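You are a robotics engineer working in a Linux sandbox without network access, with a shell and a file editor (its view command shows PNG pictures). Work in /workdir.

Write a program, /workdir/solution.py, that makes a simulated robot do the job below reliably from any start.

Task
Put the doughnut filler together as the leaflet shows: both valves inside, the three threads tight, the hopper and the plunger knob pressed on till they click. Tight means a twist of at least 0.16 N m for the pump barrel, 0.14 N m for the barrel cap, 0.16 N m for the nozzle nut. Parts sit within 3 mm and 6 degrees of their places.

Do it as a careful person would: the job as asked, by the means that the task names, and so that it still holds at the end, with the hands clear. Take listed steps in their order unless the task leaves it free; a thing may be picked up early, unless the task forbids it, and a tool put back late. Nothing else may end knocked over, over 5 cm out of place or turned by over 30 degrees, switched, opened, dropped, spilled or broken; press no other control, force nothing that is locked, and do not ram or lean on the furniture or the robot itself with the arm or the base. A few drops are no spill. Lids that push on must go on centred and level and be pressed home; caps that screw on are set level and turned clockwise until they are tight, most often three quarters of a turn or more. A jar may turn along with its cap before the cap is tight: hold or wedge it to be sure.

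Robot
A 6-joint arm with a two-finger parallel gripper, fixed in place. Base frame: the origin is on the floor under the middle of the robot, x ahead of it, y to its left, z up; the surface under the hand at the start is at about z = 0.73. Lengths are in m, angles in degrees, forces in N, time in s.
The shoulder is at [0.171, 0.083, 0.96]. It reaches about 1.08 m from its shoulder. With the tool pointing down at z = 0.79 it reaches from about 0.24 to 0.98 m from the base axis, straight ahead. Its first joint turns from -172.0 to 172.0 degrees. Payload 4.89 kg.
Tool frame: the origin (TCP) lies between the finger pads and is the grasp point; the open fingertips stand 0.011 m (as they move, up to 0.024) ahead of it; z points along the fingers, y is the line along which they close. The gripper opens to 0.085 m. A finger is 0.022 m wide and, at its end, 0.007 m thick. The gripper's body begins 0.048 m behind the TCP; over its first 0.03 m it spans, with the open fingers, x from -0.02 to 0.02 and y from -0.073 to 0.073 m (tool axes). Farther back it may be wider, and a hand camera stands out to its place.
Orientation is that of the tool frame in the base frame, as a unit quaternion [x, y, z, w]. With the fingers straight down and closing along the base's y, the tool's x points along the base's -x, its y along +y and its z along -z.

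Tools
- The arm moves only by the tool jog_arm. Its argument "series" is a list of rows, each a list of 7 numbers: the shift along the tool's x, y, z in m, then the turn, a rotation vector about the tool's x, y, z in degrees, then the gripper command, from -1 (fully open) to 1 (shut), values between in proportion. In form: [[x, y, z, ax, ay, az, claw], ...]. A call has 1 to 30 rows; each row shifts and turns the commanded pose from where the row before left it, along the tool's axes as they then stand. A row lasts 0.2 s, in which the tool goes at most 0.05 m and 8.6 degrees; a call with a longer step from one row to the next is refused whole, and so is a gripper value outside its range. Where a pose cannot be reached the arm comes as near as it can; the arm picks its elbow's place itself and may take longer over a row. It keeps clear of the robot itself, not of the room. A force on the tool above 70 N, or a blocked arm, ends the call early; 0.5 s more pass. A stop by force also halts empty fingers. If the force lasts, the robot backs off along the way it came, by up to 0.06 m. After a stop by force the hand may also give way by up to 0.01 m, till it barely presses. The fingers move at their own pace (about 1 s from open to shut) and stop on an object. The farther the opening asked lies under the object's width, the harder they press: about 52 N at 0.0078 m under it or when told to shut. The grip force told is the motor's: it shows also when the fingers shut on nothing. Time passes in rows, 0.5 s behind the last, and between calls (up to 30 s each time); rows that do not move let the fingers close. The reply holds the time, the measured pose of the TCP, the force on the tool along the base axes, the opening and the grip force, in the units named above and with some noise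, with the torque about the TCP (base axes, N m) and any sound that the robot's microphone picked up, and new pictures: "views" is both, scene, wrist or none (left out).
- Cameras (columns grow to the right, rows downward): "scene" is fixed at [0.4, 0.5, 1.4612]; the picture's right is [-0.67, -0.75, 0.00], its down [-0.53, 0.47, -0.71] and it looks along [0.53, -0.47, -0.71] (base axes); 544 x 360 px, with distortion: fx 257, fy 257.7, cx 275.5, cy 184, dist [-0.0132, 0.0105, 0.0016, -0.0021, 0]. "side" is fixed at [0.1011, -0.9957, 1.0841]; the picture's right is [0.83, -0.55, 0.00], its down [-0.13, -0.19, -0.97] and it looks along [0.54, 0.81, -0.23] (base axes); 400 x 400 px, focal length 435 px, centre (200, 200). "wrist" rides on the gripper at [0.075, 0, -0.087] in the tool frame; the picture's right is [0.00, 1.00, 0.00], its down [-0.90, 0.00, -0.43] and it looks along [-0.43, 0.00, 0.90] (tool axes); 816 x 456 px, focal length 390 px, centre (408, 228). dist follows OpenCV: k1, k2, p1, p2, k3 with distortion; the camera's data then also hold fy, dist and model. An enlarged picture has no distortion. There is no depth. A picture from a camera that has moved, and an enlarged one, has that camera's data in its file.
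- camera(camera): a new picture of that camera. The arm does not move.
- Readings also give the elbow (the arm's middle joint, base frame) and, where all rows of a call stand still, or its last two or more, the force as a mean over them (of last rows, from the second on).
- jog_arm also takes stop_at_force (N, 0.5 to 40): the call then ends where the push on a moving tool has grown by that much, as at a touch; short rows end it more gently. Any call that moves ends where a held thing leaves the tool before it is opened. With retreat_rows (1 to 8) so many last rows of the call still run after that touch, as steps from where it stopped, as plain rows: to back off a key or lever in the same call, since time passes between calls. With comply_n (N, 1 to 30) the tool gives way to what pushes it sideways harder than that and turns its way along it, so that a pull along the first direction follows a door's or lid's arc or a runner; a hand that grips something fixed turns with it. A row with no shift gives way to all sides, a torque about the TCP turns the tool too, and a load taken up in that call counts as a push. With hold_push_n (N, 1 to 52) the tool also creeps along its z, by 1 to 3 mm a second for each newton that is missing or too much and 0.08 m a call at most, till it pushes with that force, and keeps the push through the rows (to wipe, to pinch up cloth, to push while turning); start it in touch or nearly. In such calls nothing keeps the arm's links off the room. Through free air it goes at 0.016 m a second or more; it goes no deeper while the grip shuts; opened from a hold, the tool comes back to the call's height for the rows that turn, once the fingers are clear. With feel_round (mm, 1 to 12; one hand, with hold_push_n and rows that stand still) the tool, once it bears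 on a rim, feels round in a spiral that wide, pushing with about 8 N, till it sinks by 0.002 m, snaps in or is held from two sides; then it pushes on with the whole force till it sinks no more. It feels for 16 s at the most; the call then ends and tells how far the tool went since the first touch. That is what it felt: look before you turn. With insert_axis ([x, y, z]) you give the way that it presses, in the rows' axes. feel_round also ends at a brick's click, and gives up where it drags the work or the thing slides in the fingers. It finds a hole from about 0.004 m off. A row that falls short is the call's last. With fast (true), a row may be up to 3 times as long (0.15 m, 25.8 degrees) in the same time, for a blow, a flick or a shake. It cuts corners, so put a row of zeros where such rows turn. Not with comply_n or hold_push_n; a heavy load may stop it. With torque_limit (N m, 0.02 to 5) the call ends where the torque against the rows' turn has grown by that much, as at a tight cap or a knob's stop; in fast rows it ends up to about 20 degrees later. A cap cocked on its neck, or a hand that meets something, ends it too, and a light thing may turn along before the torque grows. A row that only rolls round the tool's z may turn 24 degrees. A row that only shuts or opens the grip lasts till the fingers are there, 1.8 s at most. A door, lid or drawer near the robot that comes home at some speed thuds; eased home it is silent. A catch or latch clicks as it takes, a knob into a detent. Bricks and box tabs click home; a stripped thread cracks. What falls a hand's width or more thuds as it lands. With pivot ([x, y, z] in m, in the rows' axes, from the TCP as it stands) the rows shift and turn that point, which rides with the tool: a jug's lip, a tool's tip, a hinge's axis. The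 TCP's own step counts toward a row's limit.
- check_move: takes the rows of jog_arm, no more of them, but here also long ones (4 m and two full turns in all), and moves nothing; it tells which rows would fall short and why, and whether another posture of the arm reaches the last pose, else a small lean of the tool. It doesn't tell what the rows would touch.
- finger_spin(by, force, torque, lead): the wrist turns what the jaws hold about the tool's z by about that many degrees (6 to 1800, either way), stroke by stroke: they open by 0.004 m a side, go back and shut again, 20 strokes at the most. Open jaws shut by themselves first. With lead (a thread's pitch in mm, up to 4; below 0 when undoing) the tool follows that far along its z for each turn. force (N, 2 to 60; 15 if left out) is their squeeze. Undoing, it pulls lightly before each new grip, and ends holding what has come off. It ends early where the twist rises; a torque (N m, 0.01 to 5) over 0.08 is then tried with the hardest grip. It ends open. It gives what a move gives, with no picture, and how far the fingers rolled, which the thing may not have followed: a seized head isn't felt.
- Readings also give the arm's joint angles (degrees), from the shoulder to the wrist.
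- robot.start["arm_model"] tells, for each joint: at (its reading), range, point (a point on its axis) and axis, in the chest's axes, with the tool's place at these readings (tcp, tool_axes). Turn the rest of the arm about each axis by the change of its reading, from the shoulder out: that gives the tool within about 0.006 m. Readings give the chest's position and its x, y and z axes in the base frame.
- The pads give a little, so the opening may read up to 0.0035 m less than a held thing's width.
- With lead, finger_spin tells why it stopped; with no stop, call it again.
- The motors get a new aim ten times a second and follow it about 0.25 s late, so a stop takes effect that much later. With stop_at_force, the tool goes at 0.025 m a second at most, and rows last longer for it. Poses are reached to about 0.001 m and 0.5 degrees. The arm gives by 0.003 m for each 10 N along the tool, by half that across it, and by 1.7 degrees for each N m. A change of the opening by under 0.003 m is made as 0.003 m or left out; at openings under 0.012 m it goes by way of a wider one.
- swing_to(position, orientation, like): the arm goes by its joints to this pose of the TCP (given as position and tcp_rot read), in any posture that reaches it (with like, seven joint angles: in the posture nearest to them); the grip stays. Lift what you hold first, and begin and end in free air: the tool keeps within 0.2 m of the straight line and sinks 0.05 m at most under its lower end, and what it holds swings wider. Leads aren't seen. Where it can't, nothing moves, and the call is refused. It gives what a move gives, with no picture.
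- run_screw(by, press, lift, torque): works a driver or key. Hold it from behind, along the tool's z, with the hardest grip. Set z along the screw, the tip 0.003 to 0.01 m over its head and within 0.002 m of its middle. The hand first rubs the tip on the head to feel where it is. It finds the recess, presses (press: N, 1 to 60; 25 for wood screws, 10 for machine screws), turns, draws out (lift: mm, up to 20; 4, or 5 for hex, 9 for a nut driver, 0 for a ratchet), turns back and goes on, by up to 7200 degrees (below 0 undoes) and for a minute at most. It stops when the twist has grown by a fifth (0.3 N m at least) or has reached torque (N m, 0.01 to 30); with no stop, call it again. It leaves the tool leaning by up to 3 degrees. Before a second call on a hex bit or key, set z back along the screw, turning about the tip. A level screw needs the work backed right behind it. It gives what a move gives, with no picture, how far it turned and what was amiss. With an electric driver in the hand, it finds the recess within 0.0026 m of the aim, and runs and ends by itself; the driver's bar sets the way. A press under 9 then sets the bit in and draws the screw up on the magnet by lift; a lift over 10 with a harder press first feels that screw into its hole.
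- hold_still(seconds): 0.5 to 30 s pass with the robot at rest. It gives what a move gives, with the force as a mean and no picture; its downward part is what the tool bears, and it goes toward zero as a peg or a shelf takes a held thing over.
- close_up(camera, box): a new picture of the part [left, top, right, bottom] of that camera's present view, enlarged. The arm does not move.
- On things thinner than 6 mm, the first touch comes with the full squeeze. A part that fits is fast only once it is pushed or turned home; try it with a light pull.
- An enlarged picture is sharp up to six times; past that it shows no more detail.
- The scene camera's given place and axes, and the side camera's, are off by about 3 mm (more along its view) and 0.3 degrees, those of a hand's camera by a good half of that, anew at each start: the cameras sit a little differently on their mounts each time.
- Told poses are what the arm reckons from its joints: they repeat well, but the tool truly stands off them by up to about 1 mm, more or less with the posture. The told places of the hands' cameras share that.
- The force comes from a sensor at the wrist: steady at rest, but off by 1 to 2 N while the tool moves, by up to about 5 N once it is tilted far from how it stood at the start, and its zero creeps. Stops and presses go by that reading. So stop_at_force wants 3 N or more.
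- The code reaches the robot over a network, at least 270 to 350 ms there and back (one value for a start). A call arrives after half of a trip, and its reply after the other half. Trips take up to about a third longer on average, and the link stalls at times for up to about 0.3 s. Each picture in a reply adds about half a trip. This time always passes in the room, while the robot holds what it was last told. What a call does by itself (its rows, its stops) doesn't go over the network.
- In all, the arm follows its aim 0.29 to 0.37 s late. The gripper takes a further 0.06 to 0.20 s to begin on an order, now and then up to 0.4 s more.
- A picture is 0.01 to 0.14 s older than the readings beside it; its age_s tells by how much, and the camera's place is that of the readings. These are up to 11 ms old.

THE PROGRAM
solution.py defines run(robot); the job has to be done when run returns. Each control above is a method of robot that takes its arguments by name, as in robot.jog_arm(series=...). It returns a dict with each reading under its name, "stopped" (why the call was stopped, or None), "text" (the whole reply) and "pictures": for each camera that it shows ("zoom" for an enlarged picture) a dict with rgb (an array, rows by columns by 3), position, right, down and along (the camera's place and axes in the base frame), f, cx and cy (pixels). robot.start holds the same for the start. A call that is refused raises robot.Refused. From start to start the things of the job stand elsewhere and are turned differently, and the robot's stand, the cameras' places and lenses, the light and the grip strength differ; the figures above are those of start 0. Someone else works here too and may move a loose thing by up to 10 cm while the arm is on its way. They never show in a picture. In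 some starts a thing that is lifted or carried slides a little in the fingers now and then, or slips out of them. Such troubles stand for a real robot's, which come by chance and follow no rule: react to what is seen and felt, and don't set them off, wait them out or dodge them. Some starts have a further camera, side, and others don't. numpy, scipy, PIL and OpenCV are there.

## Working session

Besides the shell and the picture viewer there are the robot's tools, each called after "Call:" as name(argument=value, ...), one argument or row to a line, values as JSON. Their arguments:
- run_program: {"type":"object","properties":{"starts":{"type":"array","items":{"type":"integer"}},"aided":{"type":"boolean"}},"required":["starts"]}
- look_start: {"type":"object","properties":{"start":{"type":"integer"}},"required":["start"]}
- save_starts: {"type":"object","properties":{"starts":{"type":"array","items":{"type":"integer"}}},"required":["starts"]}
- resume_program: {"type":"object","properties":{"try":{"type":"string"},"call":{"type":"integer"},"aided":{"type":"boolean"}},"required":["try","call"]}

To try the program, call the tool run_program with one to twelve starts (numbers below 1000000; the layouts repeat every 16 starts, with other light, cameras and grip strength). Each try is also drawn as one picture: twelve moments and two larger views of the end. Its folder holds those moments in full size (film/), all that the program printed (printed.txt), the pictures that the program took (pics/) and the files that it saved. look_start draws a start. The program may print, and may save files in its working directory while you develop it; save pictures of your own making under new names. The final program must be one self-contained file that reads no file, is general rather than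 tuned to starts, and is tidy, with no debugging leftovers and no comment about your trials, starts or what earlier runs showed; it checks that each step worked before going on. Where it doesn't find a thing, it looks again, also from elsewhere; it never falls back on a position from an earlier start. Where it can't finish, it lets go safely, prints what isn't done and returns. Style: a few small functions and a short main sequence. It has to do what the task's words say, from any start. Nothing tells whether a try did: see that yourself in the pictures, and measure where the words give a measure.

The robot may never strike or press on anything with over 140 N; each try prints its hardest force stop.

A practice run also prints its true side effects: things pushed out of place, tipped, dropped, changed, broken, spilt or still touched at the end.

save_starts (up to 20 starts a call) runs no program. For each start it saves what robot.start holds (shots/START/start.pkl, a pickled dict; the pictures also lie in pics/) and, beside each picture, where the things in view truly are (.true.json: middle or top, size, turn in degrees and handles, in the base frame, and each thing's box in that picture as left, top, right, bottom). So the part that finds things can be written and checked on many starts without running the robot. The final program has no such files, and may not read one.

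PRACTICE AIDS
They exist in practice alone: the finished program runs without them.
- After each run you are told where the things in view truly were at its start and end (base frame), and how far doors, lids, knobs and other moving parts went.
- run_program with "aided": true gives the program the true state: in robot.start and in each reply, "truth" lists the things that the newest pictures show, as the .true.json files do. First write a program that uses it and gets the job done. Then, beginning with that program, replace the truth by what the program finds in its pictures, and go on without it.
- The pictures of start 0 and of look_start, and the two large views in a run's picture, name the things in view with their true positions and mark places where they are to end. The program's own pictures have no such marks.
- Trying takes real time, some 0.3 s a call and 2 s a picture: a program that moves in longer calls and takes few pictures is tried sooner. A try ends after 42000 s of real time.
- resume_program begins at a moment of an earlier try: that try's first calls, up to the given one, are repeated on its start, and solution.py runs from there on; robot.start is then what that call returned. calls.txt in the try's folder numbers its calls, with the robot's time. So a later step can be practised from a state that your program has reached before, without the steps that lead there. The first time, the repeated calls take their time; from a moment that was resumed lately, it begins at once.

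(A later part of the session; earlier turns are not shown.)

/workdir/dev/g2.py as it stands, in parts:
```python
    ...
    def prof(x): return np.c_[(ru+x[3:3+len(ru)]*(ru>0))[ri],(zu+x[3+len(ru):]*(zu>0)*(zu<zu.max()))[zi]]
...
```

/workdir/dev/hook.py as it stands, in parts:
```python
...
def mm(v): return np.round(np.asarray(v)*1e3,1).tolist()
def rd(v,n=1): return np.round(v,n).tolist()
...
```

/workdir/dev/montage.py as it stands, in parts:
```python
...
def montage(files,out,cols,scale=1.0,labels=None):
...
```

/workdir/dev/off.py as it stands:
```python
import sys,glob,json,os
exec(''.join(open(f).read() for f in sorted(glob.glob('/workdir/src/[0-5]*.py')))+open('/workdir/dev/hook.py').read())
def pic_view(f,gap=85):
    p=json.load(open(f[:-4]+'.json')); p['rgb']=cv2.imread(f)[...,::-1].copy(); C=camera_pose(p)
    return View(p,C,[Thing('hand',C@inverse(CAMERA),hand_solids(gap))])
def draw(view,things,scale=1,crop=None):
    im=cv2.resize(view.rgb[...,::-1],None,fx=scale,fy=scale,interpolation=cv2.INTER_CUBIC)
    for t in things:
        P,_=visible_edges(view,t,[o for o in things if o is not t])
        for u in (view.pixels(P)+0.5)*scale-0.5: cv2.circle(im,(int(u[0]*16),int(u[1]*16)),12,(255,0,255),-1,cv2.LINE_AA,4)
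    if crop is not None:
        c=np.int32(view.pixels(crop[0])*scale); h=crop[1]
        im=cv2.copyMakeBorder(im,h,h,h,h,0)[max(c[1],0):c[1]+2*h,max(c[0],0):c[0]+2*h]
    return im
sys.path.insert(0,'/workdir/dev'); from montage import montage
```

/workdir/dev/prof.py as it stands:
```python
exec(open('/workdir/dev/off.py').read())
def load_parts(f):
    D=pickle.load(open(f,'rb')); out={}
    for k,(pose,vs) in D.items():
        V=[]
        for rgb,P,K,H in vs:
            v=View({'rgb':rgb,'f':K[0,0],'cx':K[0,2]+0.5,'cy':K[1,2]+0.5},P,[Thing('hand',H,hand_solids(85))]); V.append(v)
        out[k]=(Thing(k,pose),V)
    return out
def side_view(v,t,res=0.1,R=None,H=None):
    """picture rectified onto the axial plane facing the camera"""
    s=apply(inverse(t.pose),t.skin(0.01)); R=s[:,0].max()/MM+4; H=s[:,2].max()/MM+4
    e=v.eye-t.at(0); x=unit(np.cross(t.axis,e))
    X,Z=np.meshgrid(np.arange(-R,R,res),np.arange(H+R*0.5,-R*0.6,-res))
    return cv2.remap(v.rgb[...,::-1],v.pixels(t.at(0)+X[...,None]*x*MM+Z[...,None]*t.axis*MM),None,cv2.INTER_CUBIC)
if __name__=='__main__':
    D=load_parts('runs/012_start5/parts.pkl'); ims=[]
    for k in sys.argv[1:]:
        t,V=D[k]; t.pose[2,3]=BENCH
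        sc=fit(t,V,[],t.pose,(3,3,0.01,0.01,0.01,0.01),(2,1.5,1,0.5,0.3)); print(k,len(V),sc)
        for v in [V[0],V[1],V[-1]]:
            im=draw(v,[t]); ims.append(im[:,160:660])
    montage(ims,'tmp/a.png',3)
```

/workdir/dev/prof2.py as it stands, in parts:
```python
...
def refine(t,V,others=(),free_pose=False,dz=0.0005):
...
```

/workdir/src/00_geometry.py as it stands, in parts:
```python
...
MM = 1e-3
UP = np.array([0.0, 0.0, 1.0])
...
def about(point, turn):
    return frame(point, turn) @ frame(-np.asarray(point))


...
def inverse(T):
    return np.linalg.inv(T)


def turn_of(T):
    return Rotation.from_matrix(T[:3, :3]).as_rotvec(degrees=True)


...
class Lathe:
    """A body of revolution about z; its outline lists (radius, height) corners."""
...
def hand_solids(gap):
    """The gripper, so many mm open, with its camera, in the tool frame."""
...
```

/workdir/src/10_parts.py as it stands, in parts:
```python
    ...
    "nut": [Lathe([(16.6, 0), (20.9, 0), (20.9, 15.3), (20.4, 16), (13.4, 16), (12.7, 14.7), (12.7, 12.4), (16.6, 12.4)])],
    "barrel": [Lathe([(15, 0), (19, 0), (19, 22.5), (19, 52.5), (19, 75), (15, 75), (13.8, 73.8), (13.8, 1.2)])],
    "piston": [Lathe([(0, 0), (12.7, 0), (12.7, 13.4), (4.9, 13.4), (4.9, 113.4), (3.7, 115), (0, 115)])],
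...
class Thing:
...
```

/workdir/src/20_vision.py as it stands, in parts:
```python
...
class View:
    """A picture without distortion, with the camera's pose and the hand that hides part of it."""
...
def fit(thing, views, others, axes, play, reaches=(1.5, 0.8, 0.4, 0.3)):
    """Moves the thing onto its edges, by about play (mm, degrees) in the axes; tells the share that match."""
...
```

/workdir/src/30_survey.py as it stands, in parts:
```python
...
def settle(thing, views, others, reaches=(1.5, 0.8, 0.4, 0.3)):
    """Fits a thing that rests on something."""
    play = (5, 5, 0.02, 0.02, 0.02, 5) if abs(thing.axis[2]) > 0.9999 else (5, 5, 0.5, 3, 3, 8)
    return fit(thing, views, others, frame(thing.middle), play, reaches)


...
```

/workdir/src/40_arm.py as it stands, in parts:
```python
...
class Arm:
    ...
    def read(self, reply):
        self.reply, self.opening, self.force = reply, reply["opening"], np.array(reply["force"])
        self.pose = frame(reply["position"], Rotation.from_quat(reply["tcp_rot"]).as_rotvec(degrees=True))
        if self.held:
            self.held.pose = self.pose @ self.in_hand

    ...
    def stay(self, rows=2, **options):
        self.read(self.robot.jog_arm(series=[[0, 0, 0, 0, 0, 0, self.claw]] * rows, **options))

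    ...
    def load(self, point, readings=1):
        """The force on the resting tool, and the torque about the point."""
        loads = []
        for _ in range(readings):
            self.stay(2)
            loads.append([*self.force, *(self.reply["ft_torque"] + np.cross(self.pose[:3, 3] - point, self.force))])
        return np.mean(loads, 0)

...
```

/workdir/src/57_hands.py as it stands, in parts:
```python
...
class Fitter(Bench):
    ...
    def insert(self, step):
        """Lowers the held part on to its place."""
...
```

View /workdir/tmp/a.jpg

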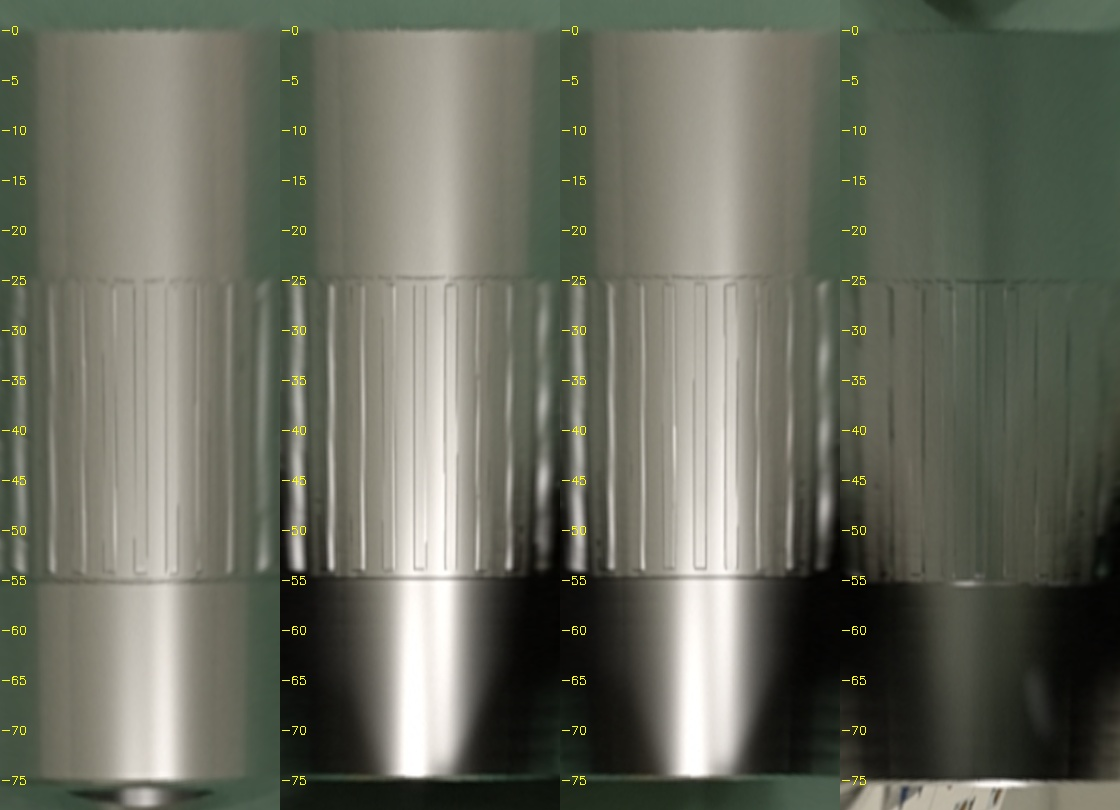

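```bash
cd /workdir && cat > dev/t_bar.py <<'E'
exec(open('/workdir/dev/prof.py').read().split("if __name__")[0])
D=pickle.load(open('runs/016_start2/views.pkl','rb'))
for k,who,pose,vs in D[:16]:
    for rgb,K,P,H in vs:
        T=inverse(H)@P; print(who,rd(T[:3,3]/MM,2),rd(turn_of(T),2),'in hand',mm((inverse(H)@pose)[:3,3]),'in cam',mm((inverse(P)@pose)[:3,3]))
E
python dev/t_bar.py; sed -n 18,60p runs/016_start2/log.txt | cut -c1-150; ls runs/016_start2/pics | sed -n 40,64p | tr '\n' ' '; cat runs/016_start2/pics/$(ls runs/016_start2/pics | grep zoom.json | head -1)
```

```text
grasp [72.54, 0.38, -84.76] [-19.71, -19.94, 88.41] in hand [39.8, -0.2, 102.5] in cam [-0.1, -50.4, 183.4]
fit_held [72.76, 0.59, -84.93] [-19.65, -20.05, 88.31] in hand [39.0, 0.1, 46.1] in cam [0.1, -25.5, 132.9]
fit_held [72.9, 0.39, -84.7] [-19.63, -19.99, 88.29] in hand [39.2, -0.1, 46.3] in cam [0.1, -25.5, 132.8]
fit_held [72.24, 1.35, -85.3] [-19.54, -20.07, 88.28] in hand [38.7, 0.6, 46.9] in cam [0.0, -26.1, 133.8]
fit_held [72.24, 1.35, -85.3] [-19.54, -20.07, 88.28] in hand [40.0, 0.7, 44.0] in cam [0.1, -26.0, 130.7]
fetch [72.82, 0.9, -85.28] [-19.64, -20.15, 88.36] in hand [19.5, 1.1, 125.6] in cam [1.4, -42.2, 213.4]
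fetch [72.13, 1.28, -85.15] [-19.52, -20.04, 88.33] in hand [19.3, -1.7, 124.4] in cam [-1.7, -41.6, 212.1]
grasp [72.55, 1.09, -85.1] [-19.63, -20.03, 88.35] in hand [-0.2, 0.5, 119.6] in cam [0.4, -21.7, 216.2]
fit_held [72.57, 1.11, -85.22] [-19.61, -20.1, 88.32] in hand [-0.7, 0.1, 79.6] in cam [-0.1, -4.3, 180.3]
fit_held [72.47, 1.18, -85.4] [-19.6, -19.98, 88.35] in hand [-0.6, 0.3, 79.6] in cam [-0.2, -4.3, 180.4]
fit_held [71.66, 0.96, -85.29] [-19.52, -19.91, 88.41] in hand [-1.0, 0.1, 79.6] in cam [-0.1, -4.2, 180.2]
fit_held [72.4, 1.45, -85.05] [-19.68, -20.08, 88.3] in hand [-2.2, 0.3, 82.8] in cam [-0.4, -4.5, 183.6]
fit_held [72.4, 1.45, -85.05] [-19.68, -20.08, 88.3] in hand [-1.6, 0.5, 82.2] in cam [-0.2, -4.7, 182.8]
grasp [72.52, 1.43, -85.03] [-19.6, -20.12, 88.36] in hand [-0.7, -0.4, 119.1] in cam [-0.7, -21.2, 215.8]
fit_held [72.21, 1.18, -85.37] [-19.54, -20.04, 88.22] in hand [-0.6, 0.2, 79.1] in cam [-0.2, -4.3, 179.8]
fit_held [72.46, 1.31, -85.23] [-19.65, -20.09, 88.24] in hand [-0.6, 0.3, 79.1] in cam [-0.2, -4.4, 179.8]
fit_held [71.8, 0.87, -84.8] [-19.63, -20.02, 88.39] in hand [-0.4, 0.1, 79.1] in cam [0.0, -4.7, 179.1]
STOCK mount [-2.3, 0.3, 2.6] [0.24, 0.24, -0.03]
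   fit#1 valve grasp 0.72 moved [0.6, -0.3, -0.0] 0.0 tilt 0.0
   fit#2 valve fit_held 0.64 moved [-0.1, -0.9, -0.0] 0.0 tilt 0.0
 grasp valve t214 z46.5 F[-0.8, -0.1, 0.3] w11.9/39 inhand [4.9, -0.1, 46.4] lean 10.0
   fit#3 valve fit_held 0.71 moved [0.1, 0.5, -0.0] 0.0 tilt 0.0
   fit#4 valve fit_held 0.67 moved [0.8, -0.0, -0.0] 0.0 tilt 0.2
   fit#5 valve fit_held 0.69 moved [1.2, -0.4, -0.6] 0.9 tilt 0.8
   fit#5 base insert 0.66 moved [0.3, -0.3, 0.1] 0.1 tilt 0.1
    ~ t235 z87.4 F[-0.3, 0.4, 1.6] w11.9/39 stopped in row 17: F
 lower gap -0.7 t235 z87.4 F[-0.3, 0.4, 1.6] w11.9/39
   fit#5 base check 0.65 moved [-0.3, 0.3, 0.0] 0.0 tilt 0.1
   fit#6 valve check 0.68 moved [-0.5, 0.8, 1.1] 0.4 tilt 0.4
CHECK valve 1.1 t256 z127.4 F[-0.8, 0.2, -0.6] w84.7/0
   fit#7 valve grasp 0.05 moved [-2.8, -1.6, 0.0] 0.0 tilt 0.0
  !! grasp the valve is not where it was
  !! fetch the valve is not where it was
  find valve 0.23 ([343.4, -325.8, 748.0], 0.0) 4
  find valve 0.46 ([344.0, -322.3, 738.9], 105.0) 4
  find valve 0.5 ([343.8, -321.9, 739.2], 103.0) 3
   fit#8 valve grasp 0.77 moved [0.1, -1.6, -0.2] 0.9 tilt 102.4
   fit#9 valve fit_held 0.56 moved [-0.1, -0.9, 0.0] 0.0 tilt 102.4
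 grasp valve t345 z28.2 F[-1.8, -0.3, 1.0] w11.9/37 inhand [-17.6, 0.3, 41.5] lean 48.0
   fit#10 valve fit_held 0.59 moved [0.1, 0.1, 0.0] 0.0 tilt 102.4
   fit#11 valve fit_held 0.64 moved [0.5, 0.5, 0.0] 0.0 tilt 0.1
   fit#12 valve fit_held 0.66 moved [0.7, 0.1, 2.3] 0.9 tilt 0.9
    ~ t364 z36.2 F[-0.3, -1.1, 0.3] w11.9/37 stopped in row 6: F
 lower gap -0.0 t364 z36.2 F[-0.3, -1.1, 0.3] w11.9/37
   fit#13 valve fetch 0.63 moved [-1.0, -1.3, 0.0] 0.0 tilt 0.0
   fit#14 valve grasp 0.79 moved [0.2, -0.6, 0.0] 0.0 tilt 0.0
   fit#15 valve fit_held 0.68 moved [0.5, 0.3, -0.0] 0.0 tilt 0.0
 grasp valve t405 z47.1 F[-0.8, 0.2, 0.3] w11.9/42 inhand [0.2, 0.3, 47.1] lean 0.0
   fit#16 valve fit_held 0.65 moved [0.3, -0.1, -0.0] 0.0 tilt 0.0
   fit#17 valve fit_held 0.64 moved [0.2, -0.0, -0.0] 0.0 tilt 0.1
   fit#17 base insert 0.73 moved [-0.1, 0.0, -0.0] 0.0 tilt 0.1
    ~ t421 z91.1 F[0.7, -0.3, -0.1] w11.9/42 stopped in row 12: F
 lower gap 2.7 t421 z91.1 F[0.7, -0.3, -0.1] w11.9/42
   fit#18 valve fit_held 0.63 moved [0.3, -0.0, -0.0] 0.0 tilt 0.3
   fit#18 base insert 0.75 moved [0.2, -0.1, -0.0] 0.0 tilt 0.1
    ~ t436 z91.5 F[-0.1, 0.0, 0.9] w11.9/42 stopped in row 13: F
 lower gap 3.1 t436 z91.5 F[-0.1, 0.0, 0.9] w11.9/42
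    ~ t444 z90.2 F[-0.3, -0.1, 0.7] w11.9/41 mf: [0.74, -0.84, 7.55] | the tool went since the first touch: [-0.0017, 0.0007, -0.0014] | stopped in ro
 push 10 {'feel_round': 3} t444 z90.2 F[-0.3, -0.1, 0.7] w11.9/41 mean force: [0.74, -0.84, 7.55] | the tool went since the first touch: [-0.0017, 0.0
   fit#18 base check 0.72 moved [-0.2, 0.3, -0.0] 0.0 tilt 0.1
064_wrist.png 068_wrist.json 068_wrist.png 077_wrist.json 077_wrist.png 081_wrist.json 081_wrist.png 085_wrist.json 085_wrist.png 092_wrist.json 092_wrist.png 095_wrist.json 095_wrist.png 099_wrist.json 099_wrist.png 105_zoom.json 105_zoom.png 1080_zoom.json 1080_zoom.png 1092_wrist.json 1092_wrist.png 1095_wrist.json 1095_wrist.png 1098_wrist.json 1098_wrist.png {"position": [0.4238, 0.1029, 0.8906], "right": [0.9408, -0.339, -0.0001], "down": [-0.2762, -0.7667, 0.5796], "along": [-0.1965, -0.5453, -0.8148], "f": 623.6, "cx": 404.8, "cy": 240.8, "age_s": 0.039}
```

```bash
cd /workdir && sed -n 1,17p runs/016_start2/log.txt; ls runs/016_start2/pics | grep png | sort -n | sed -n 19,34p | tr '\n' ' '; python - <<'E'
import glob,sys
sys.path.insert(0,'dev'); from montage import montage
F=sorted(glob.glob('runs/016_start2/pics/*.png'),key=lambda f:int(f.split('/')[-1].split('_')[0]))
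F=[f for f in F if 100<int(f.split('/')[-1].split('_')[0])<165][:12]
montage(F,'tmp/a.jpg',3,0.6,[f.split('/')[-1] for f in F])
E
```

```text
  find base 0.56 ([579.2, -228.1, 735.1], 0.0) 18
  find leaflet 0.48 ([829.0, -300.9, 863.7], 27.0) 18
  find board 0.49 ([604.1, -21.3, 739.0], 0.0) 18
  find hopper 0.47 ([648.3, -4.8, 802.0], 0.0) 18
  find lid 0.61 ([416.8, 131.1, 747.0], 0.0) 18
  find barrel 0.3 ([713.4, -605.5, 748.0], 92.0) 18
  find holder 0.55 ([604.5, -473.2, 741.0], 0.0) 18
  find cap 0.62 ([452.5, -469.2, 738.0], 0.0) 18
  find knob 0.56 ([681.8, -344.9, 744.5], 0.0) 18
  find nut 0.64 ([408.7, -337.1, 738.0], 0.0) 18
  find piston 0.56 ([604.6, -473.1, 791.5], 0.0) 18
  find nozzle 0.49 ([625.0, -549.5, 772.0], 0.0) 18
  find spring 0.45 ([537.7, -427.3, 745.0], 0.0) 18
  find valve 0.49 ([391.8, 10.2, 748.0], 0.0) 18
  find valve 0.46 ([349.1, -272.4, 748.0], 0.0) 18
  find barrel 0.3 ([713.5, -605.6, 747.6], 92.0) 18
  find barrel 0.43 ([712.7, -603.7, 748.5], 89.0) 3
061_wrist.png 064_wrist.png 068_wrist.png 077_wrist.png 081_wrist.png 085_wrist.png 092_wrist.png 095_wrist.png 099_wrist.png 105_zoom.png 115_zoom.png 118_zoom.png 122_zoom.png 138_zoom.png 141_zoom.png 146_zoom.png 
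```

View /workdir/tmp/a.jpg

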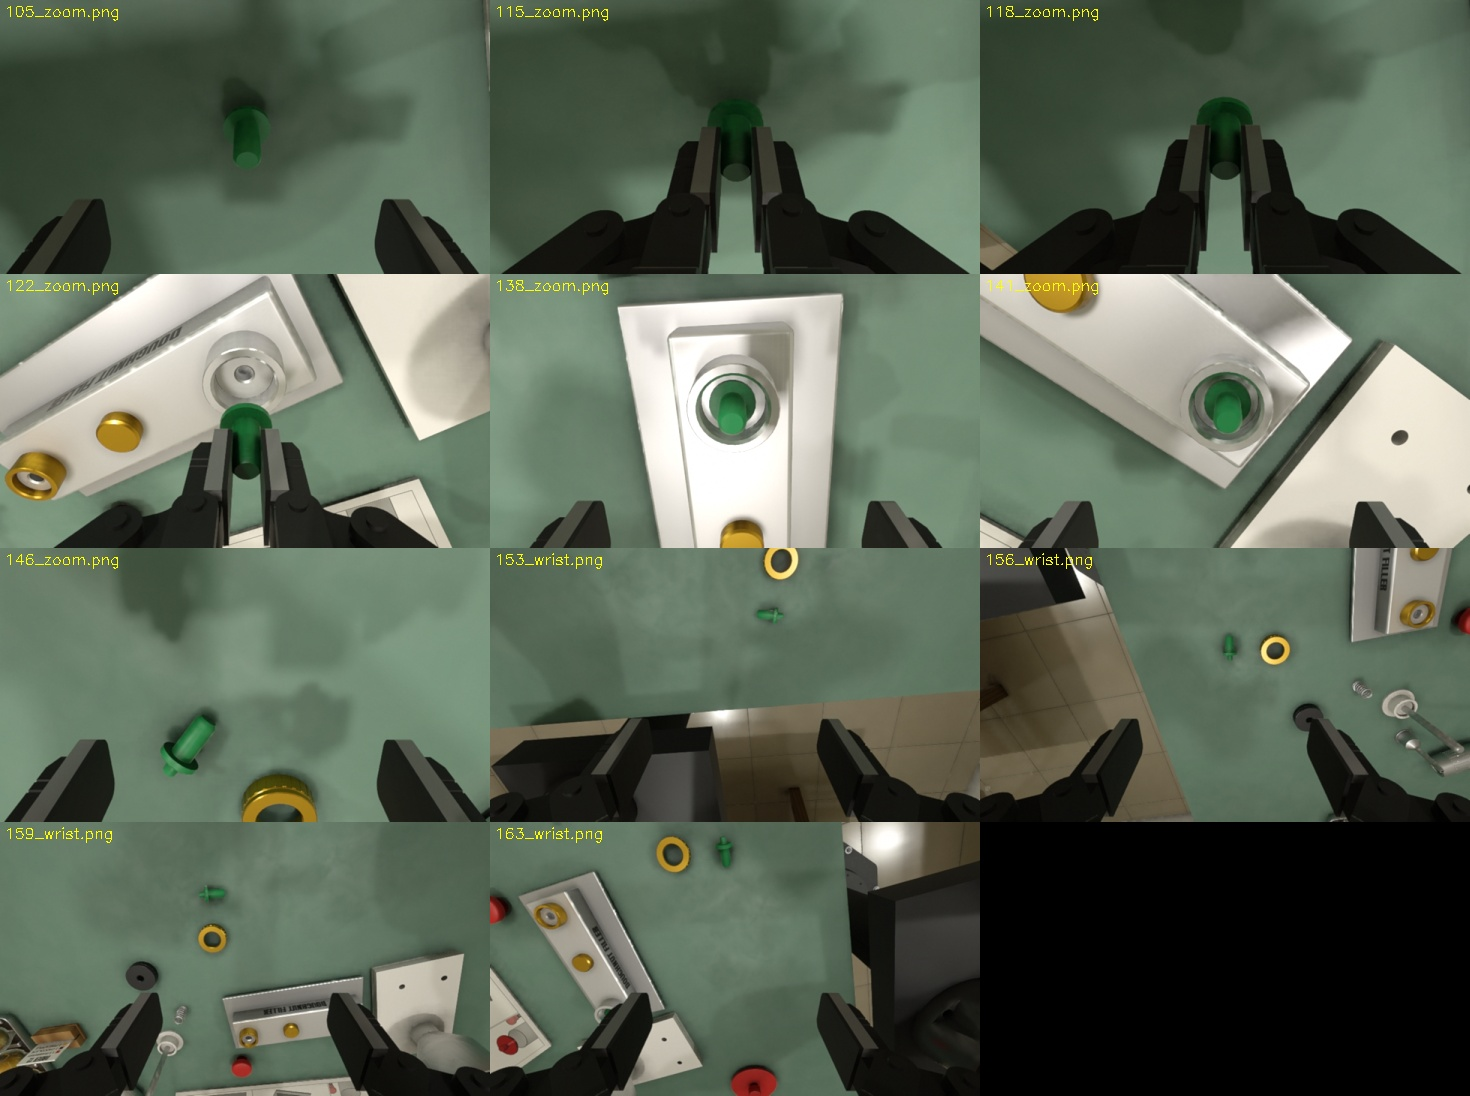

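```bash
cd /workdir
python - <<'E'
import re
def sub(f,a,b):
    s=open(f).read(); assert s.count(a)==1,(f,a,s.count(a)); open(f,'w').write(s.replace(a,b))
sub('src/10_parts.py','[(15, 0), (19, 0), (19, 22.5), (19, 52.5), (19, 75), (15, 75), (13.8, 73.8), (13.8, 1.2)]','[(15, 0), (19, 0), (19, 20), (19.3, 20), (19.3, 50), (19, 50), (19, 75), (15, 75), (13.8, 73.8), (13.8, 1.2)]')
E
cat > dev/t_bar.py <<'E'
exec(open('/workdir/dev/prof.py').read().split("if __name__")[0])
D=pickle.load(open('runs/016_start2/views.pkl','rb'))
def mk(rec):
    k,who,pose,vs=rec
    return Thing(k,pose),[View({'rgb':rgb,'f':K[0,0],'cx':K[0,2]+0.5,'cy':K[1,2]+0.5},P,[Thing('hand',H,hand_solids(85))]) for rgb,K,P,H in vs]
for i in (0,1,3,5,6,7,9,12):
    t,V=mk(D[i]); r=[]
    for flip in (0,180):
        u=Thing('barrel',t.pose@about(UP*0.0375,(flip,0,0)))
        r.append(settle(u,V,[],(2,1.5,0.8,0.4,0.3)))
    print(i,D[i][1],rd(r,2))
t,V=mk(D[5]); t.pose=t.pose@about(UP*0.0375,(180,0,0)); V+=mk(D[6])[1]
exec(open('/workdir/dev/prof2.py').read().split("if __name__ ==")[0].split("if __name__=='__main__'")[0])
refine(t,V)
montage([cv2.resize(draw(v,[t])[100:400,280:540],None,fx=2,fy=2) for v in V],'tmp/a.jpg',3)
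E
python dev/t_bar.py
```

```text
0 grasp [0.48, 0.55]
1 fit_held [0.49, 0.6]
3 fit_held [0.44, 0.48]
5 fetch [0.56, 0.56]
6 grasp [0.58, 0.61]
7 fit_held [0.55, 0.62]
9 fit_held [0.58, 0.69]
12 grasp [0.55, 0.58]
"barrel": [Lathe([(14.5, 0), (18.6, 0), (18.6, 20.2), (19.7, 20.2), (19.7, 50), (18.9, 50), (18.9, 75), (15, 75), (13.3, 73.8), (13.3, 1.3)])],  shifts 0.2
```

```bash
cd /workdir && cat > dev/t_bar.py <<'E'
exec(open('/workdir/dev/prof.py').read().split("if __name__")[0])
D=pickle.load(open('runs/016_start2/views.pkl','rb'))
def mk(rec):
    k,who,pose,vs=rec
    return Thing(k,pose),[View({'rgb':rgb,'f':K[0,0],'cx':K[0,2]+0.5,'cy':K[1,2]+0.5},P,[Thing('hand',H,hand_solids(85))]) for rgb,K,P,H in vs]
BAND=[Lathe([(0,z),(19.3,z)]) for z in (20,50)]
for i in (0,1,3,5,6,7,9,12):
    t,V=mk(D[i]); r=[]; settle(t,V,[],(2,1.5,0.8,0.4,0.3))
    for flip in (0,180):
        u=Thing('band',t.pose@about(UP*0.0375,(flip,0,0)),BAND)
        r.append(fit(u,V,[t],u.pose,(0.2,0.2,0.7,0.01,0.01,0.01),(0.8,0.4)))
    print(i,D[i][1],rd(r,2))
E
python dev/t_bar.py
```

```text
0 grasp [0.13, 0.32]
1 fit_held [0.1, 0.33]
3 fit_held [0.13, 0.42]
5 fetch [0.35, 0.33]
6 grasp [0.23, 0.39]
7 fit_held [0.26, 0.43]
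9 fit_held [0.2, 0.63]
12 grasp [0.32, 0.34]
```

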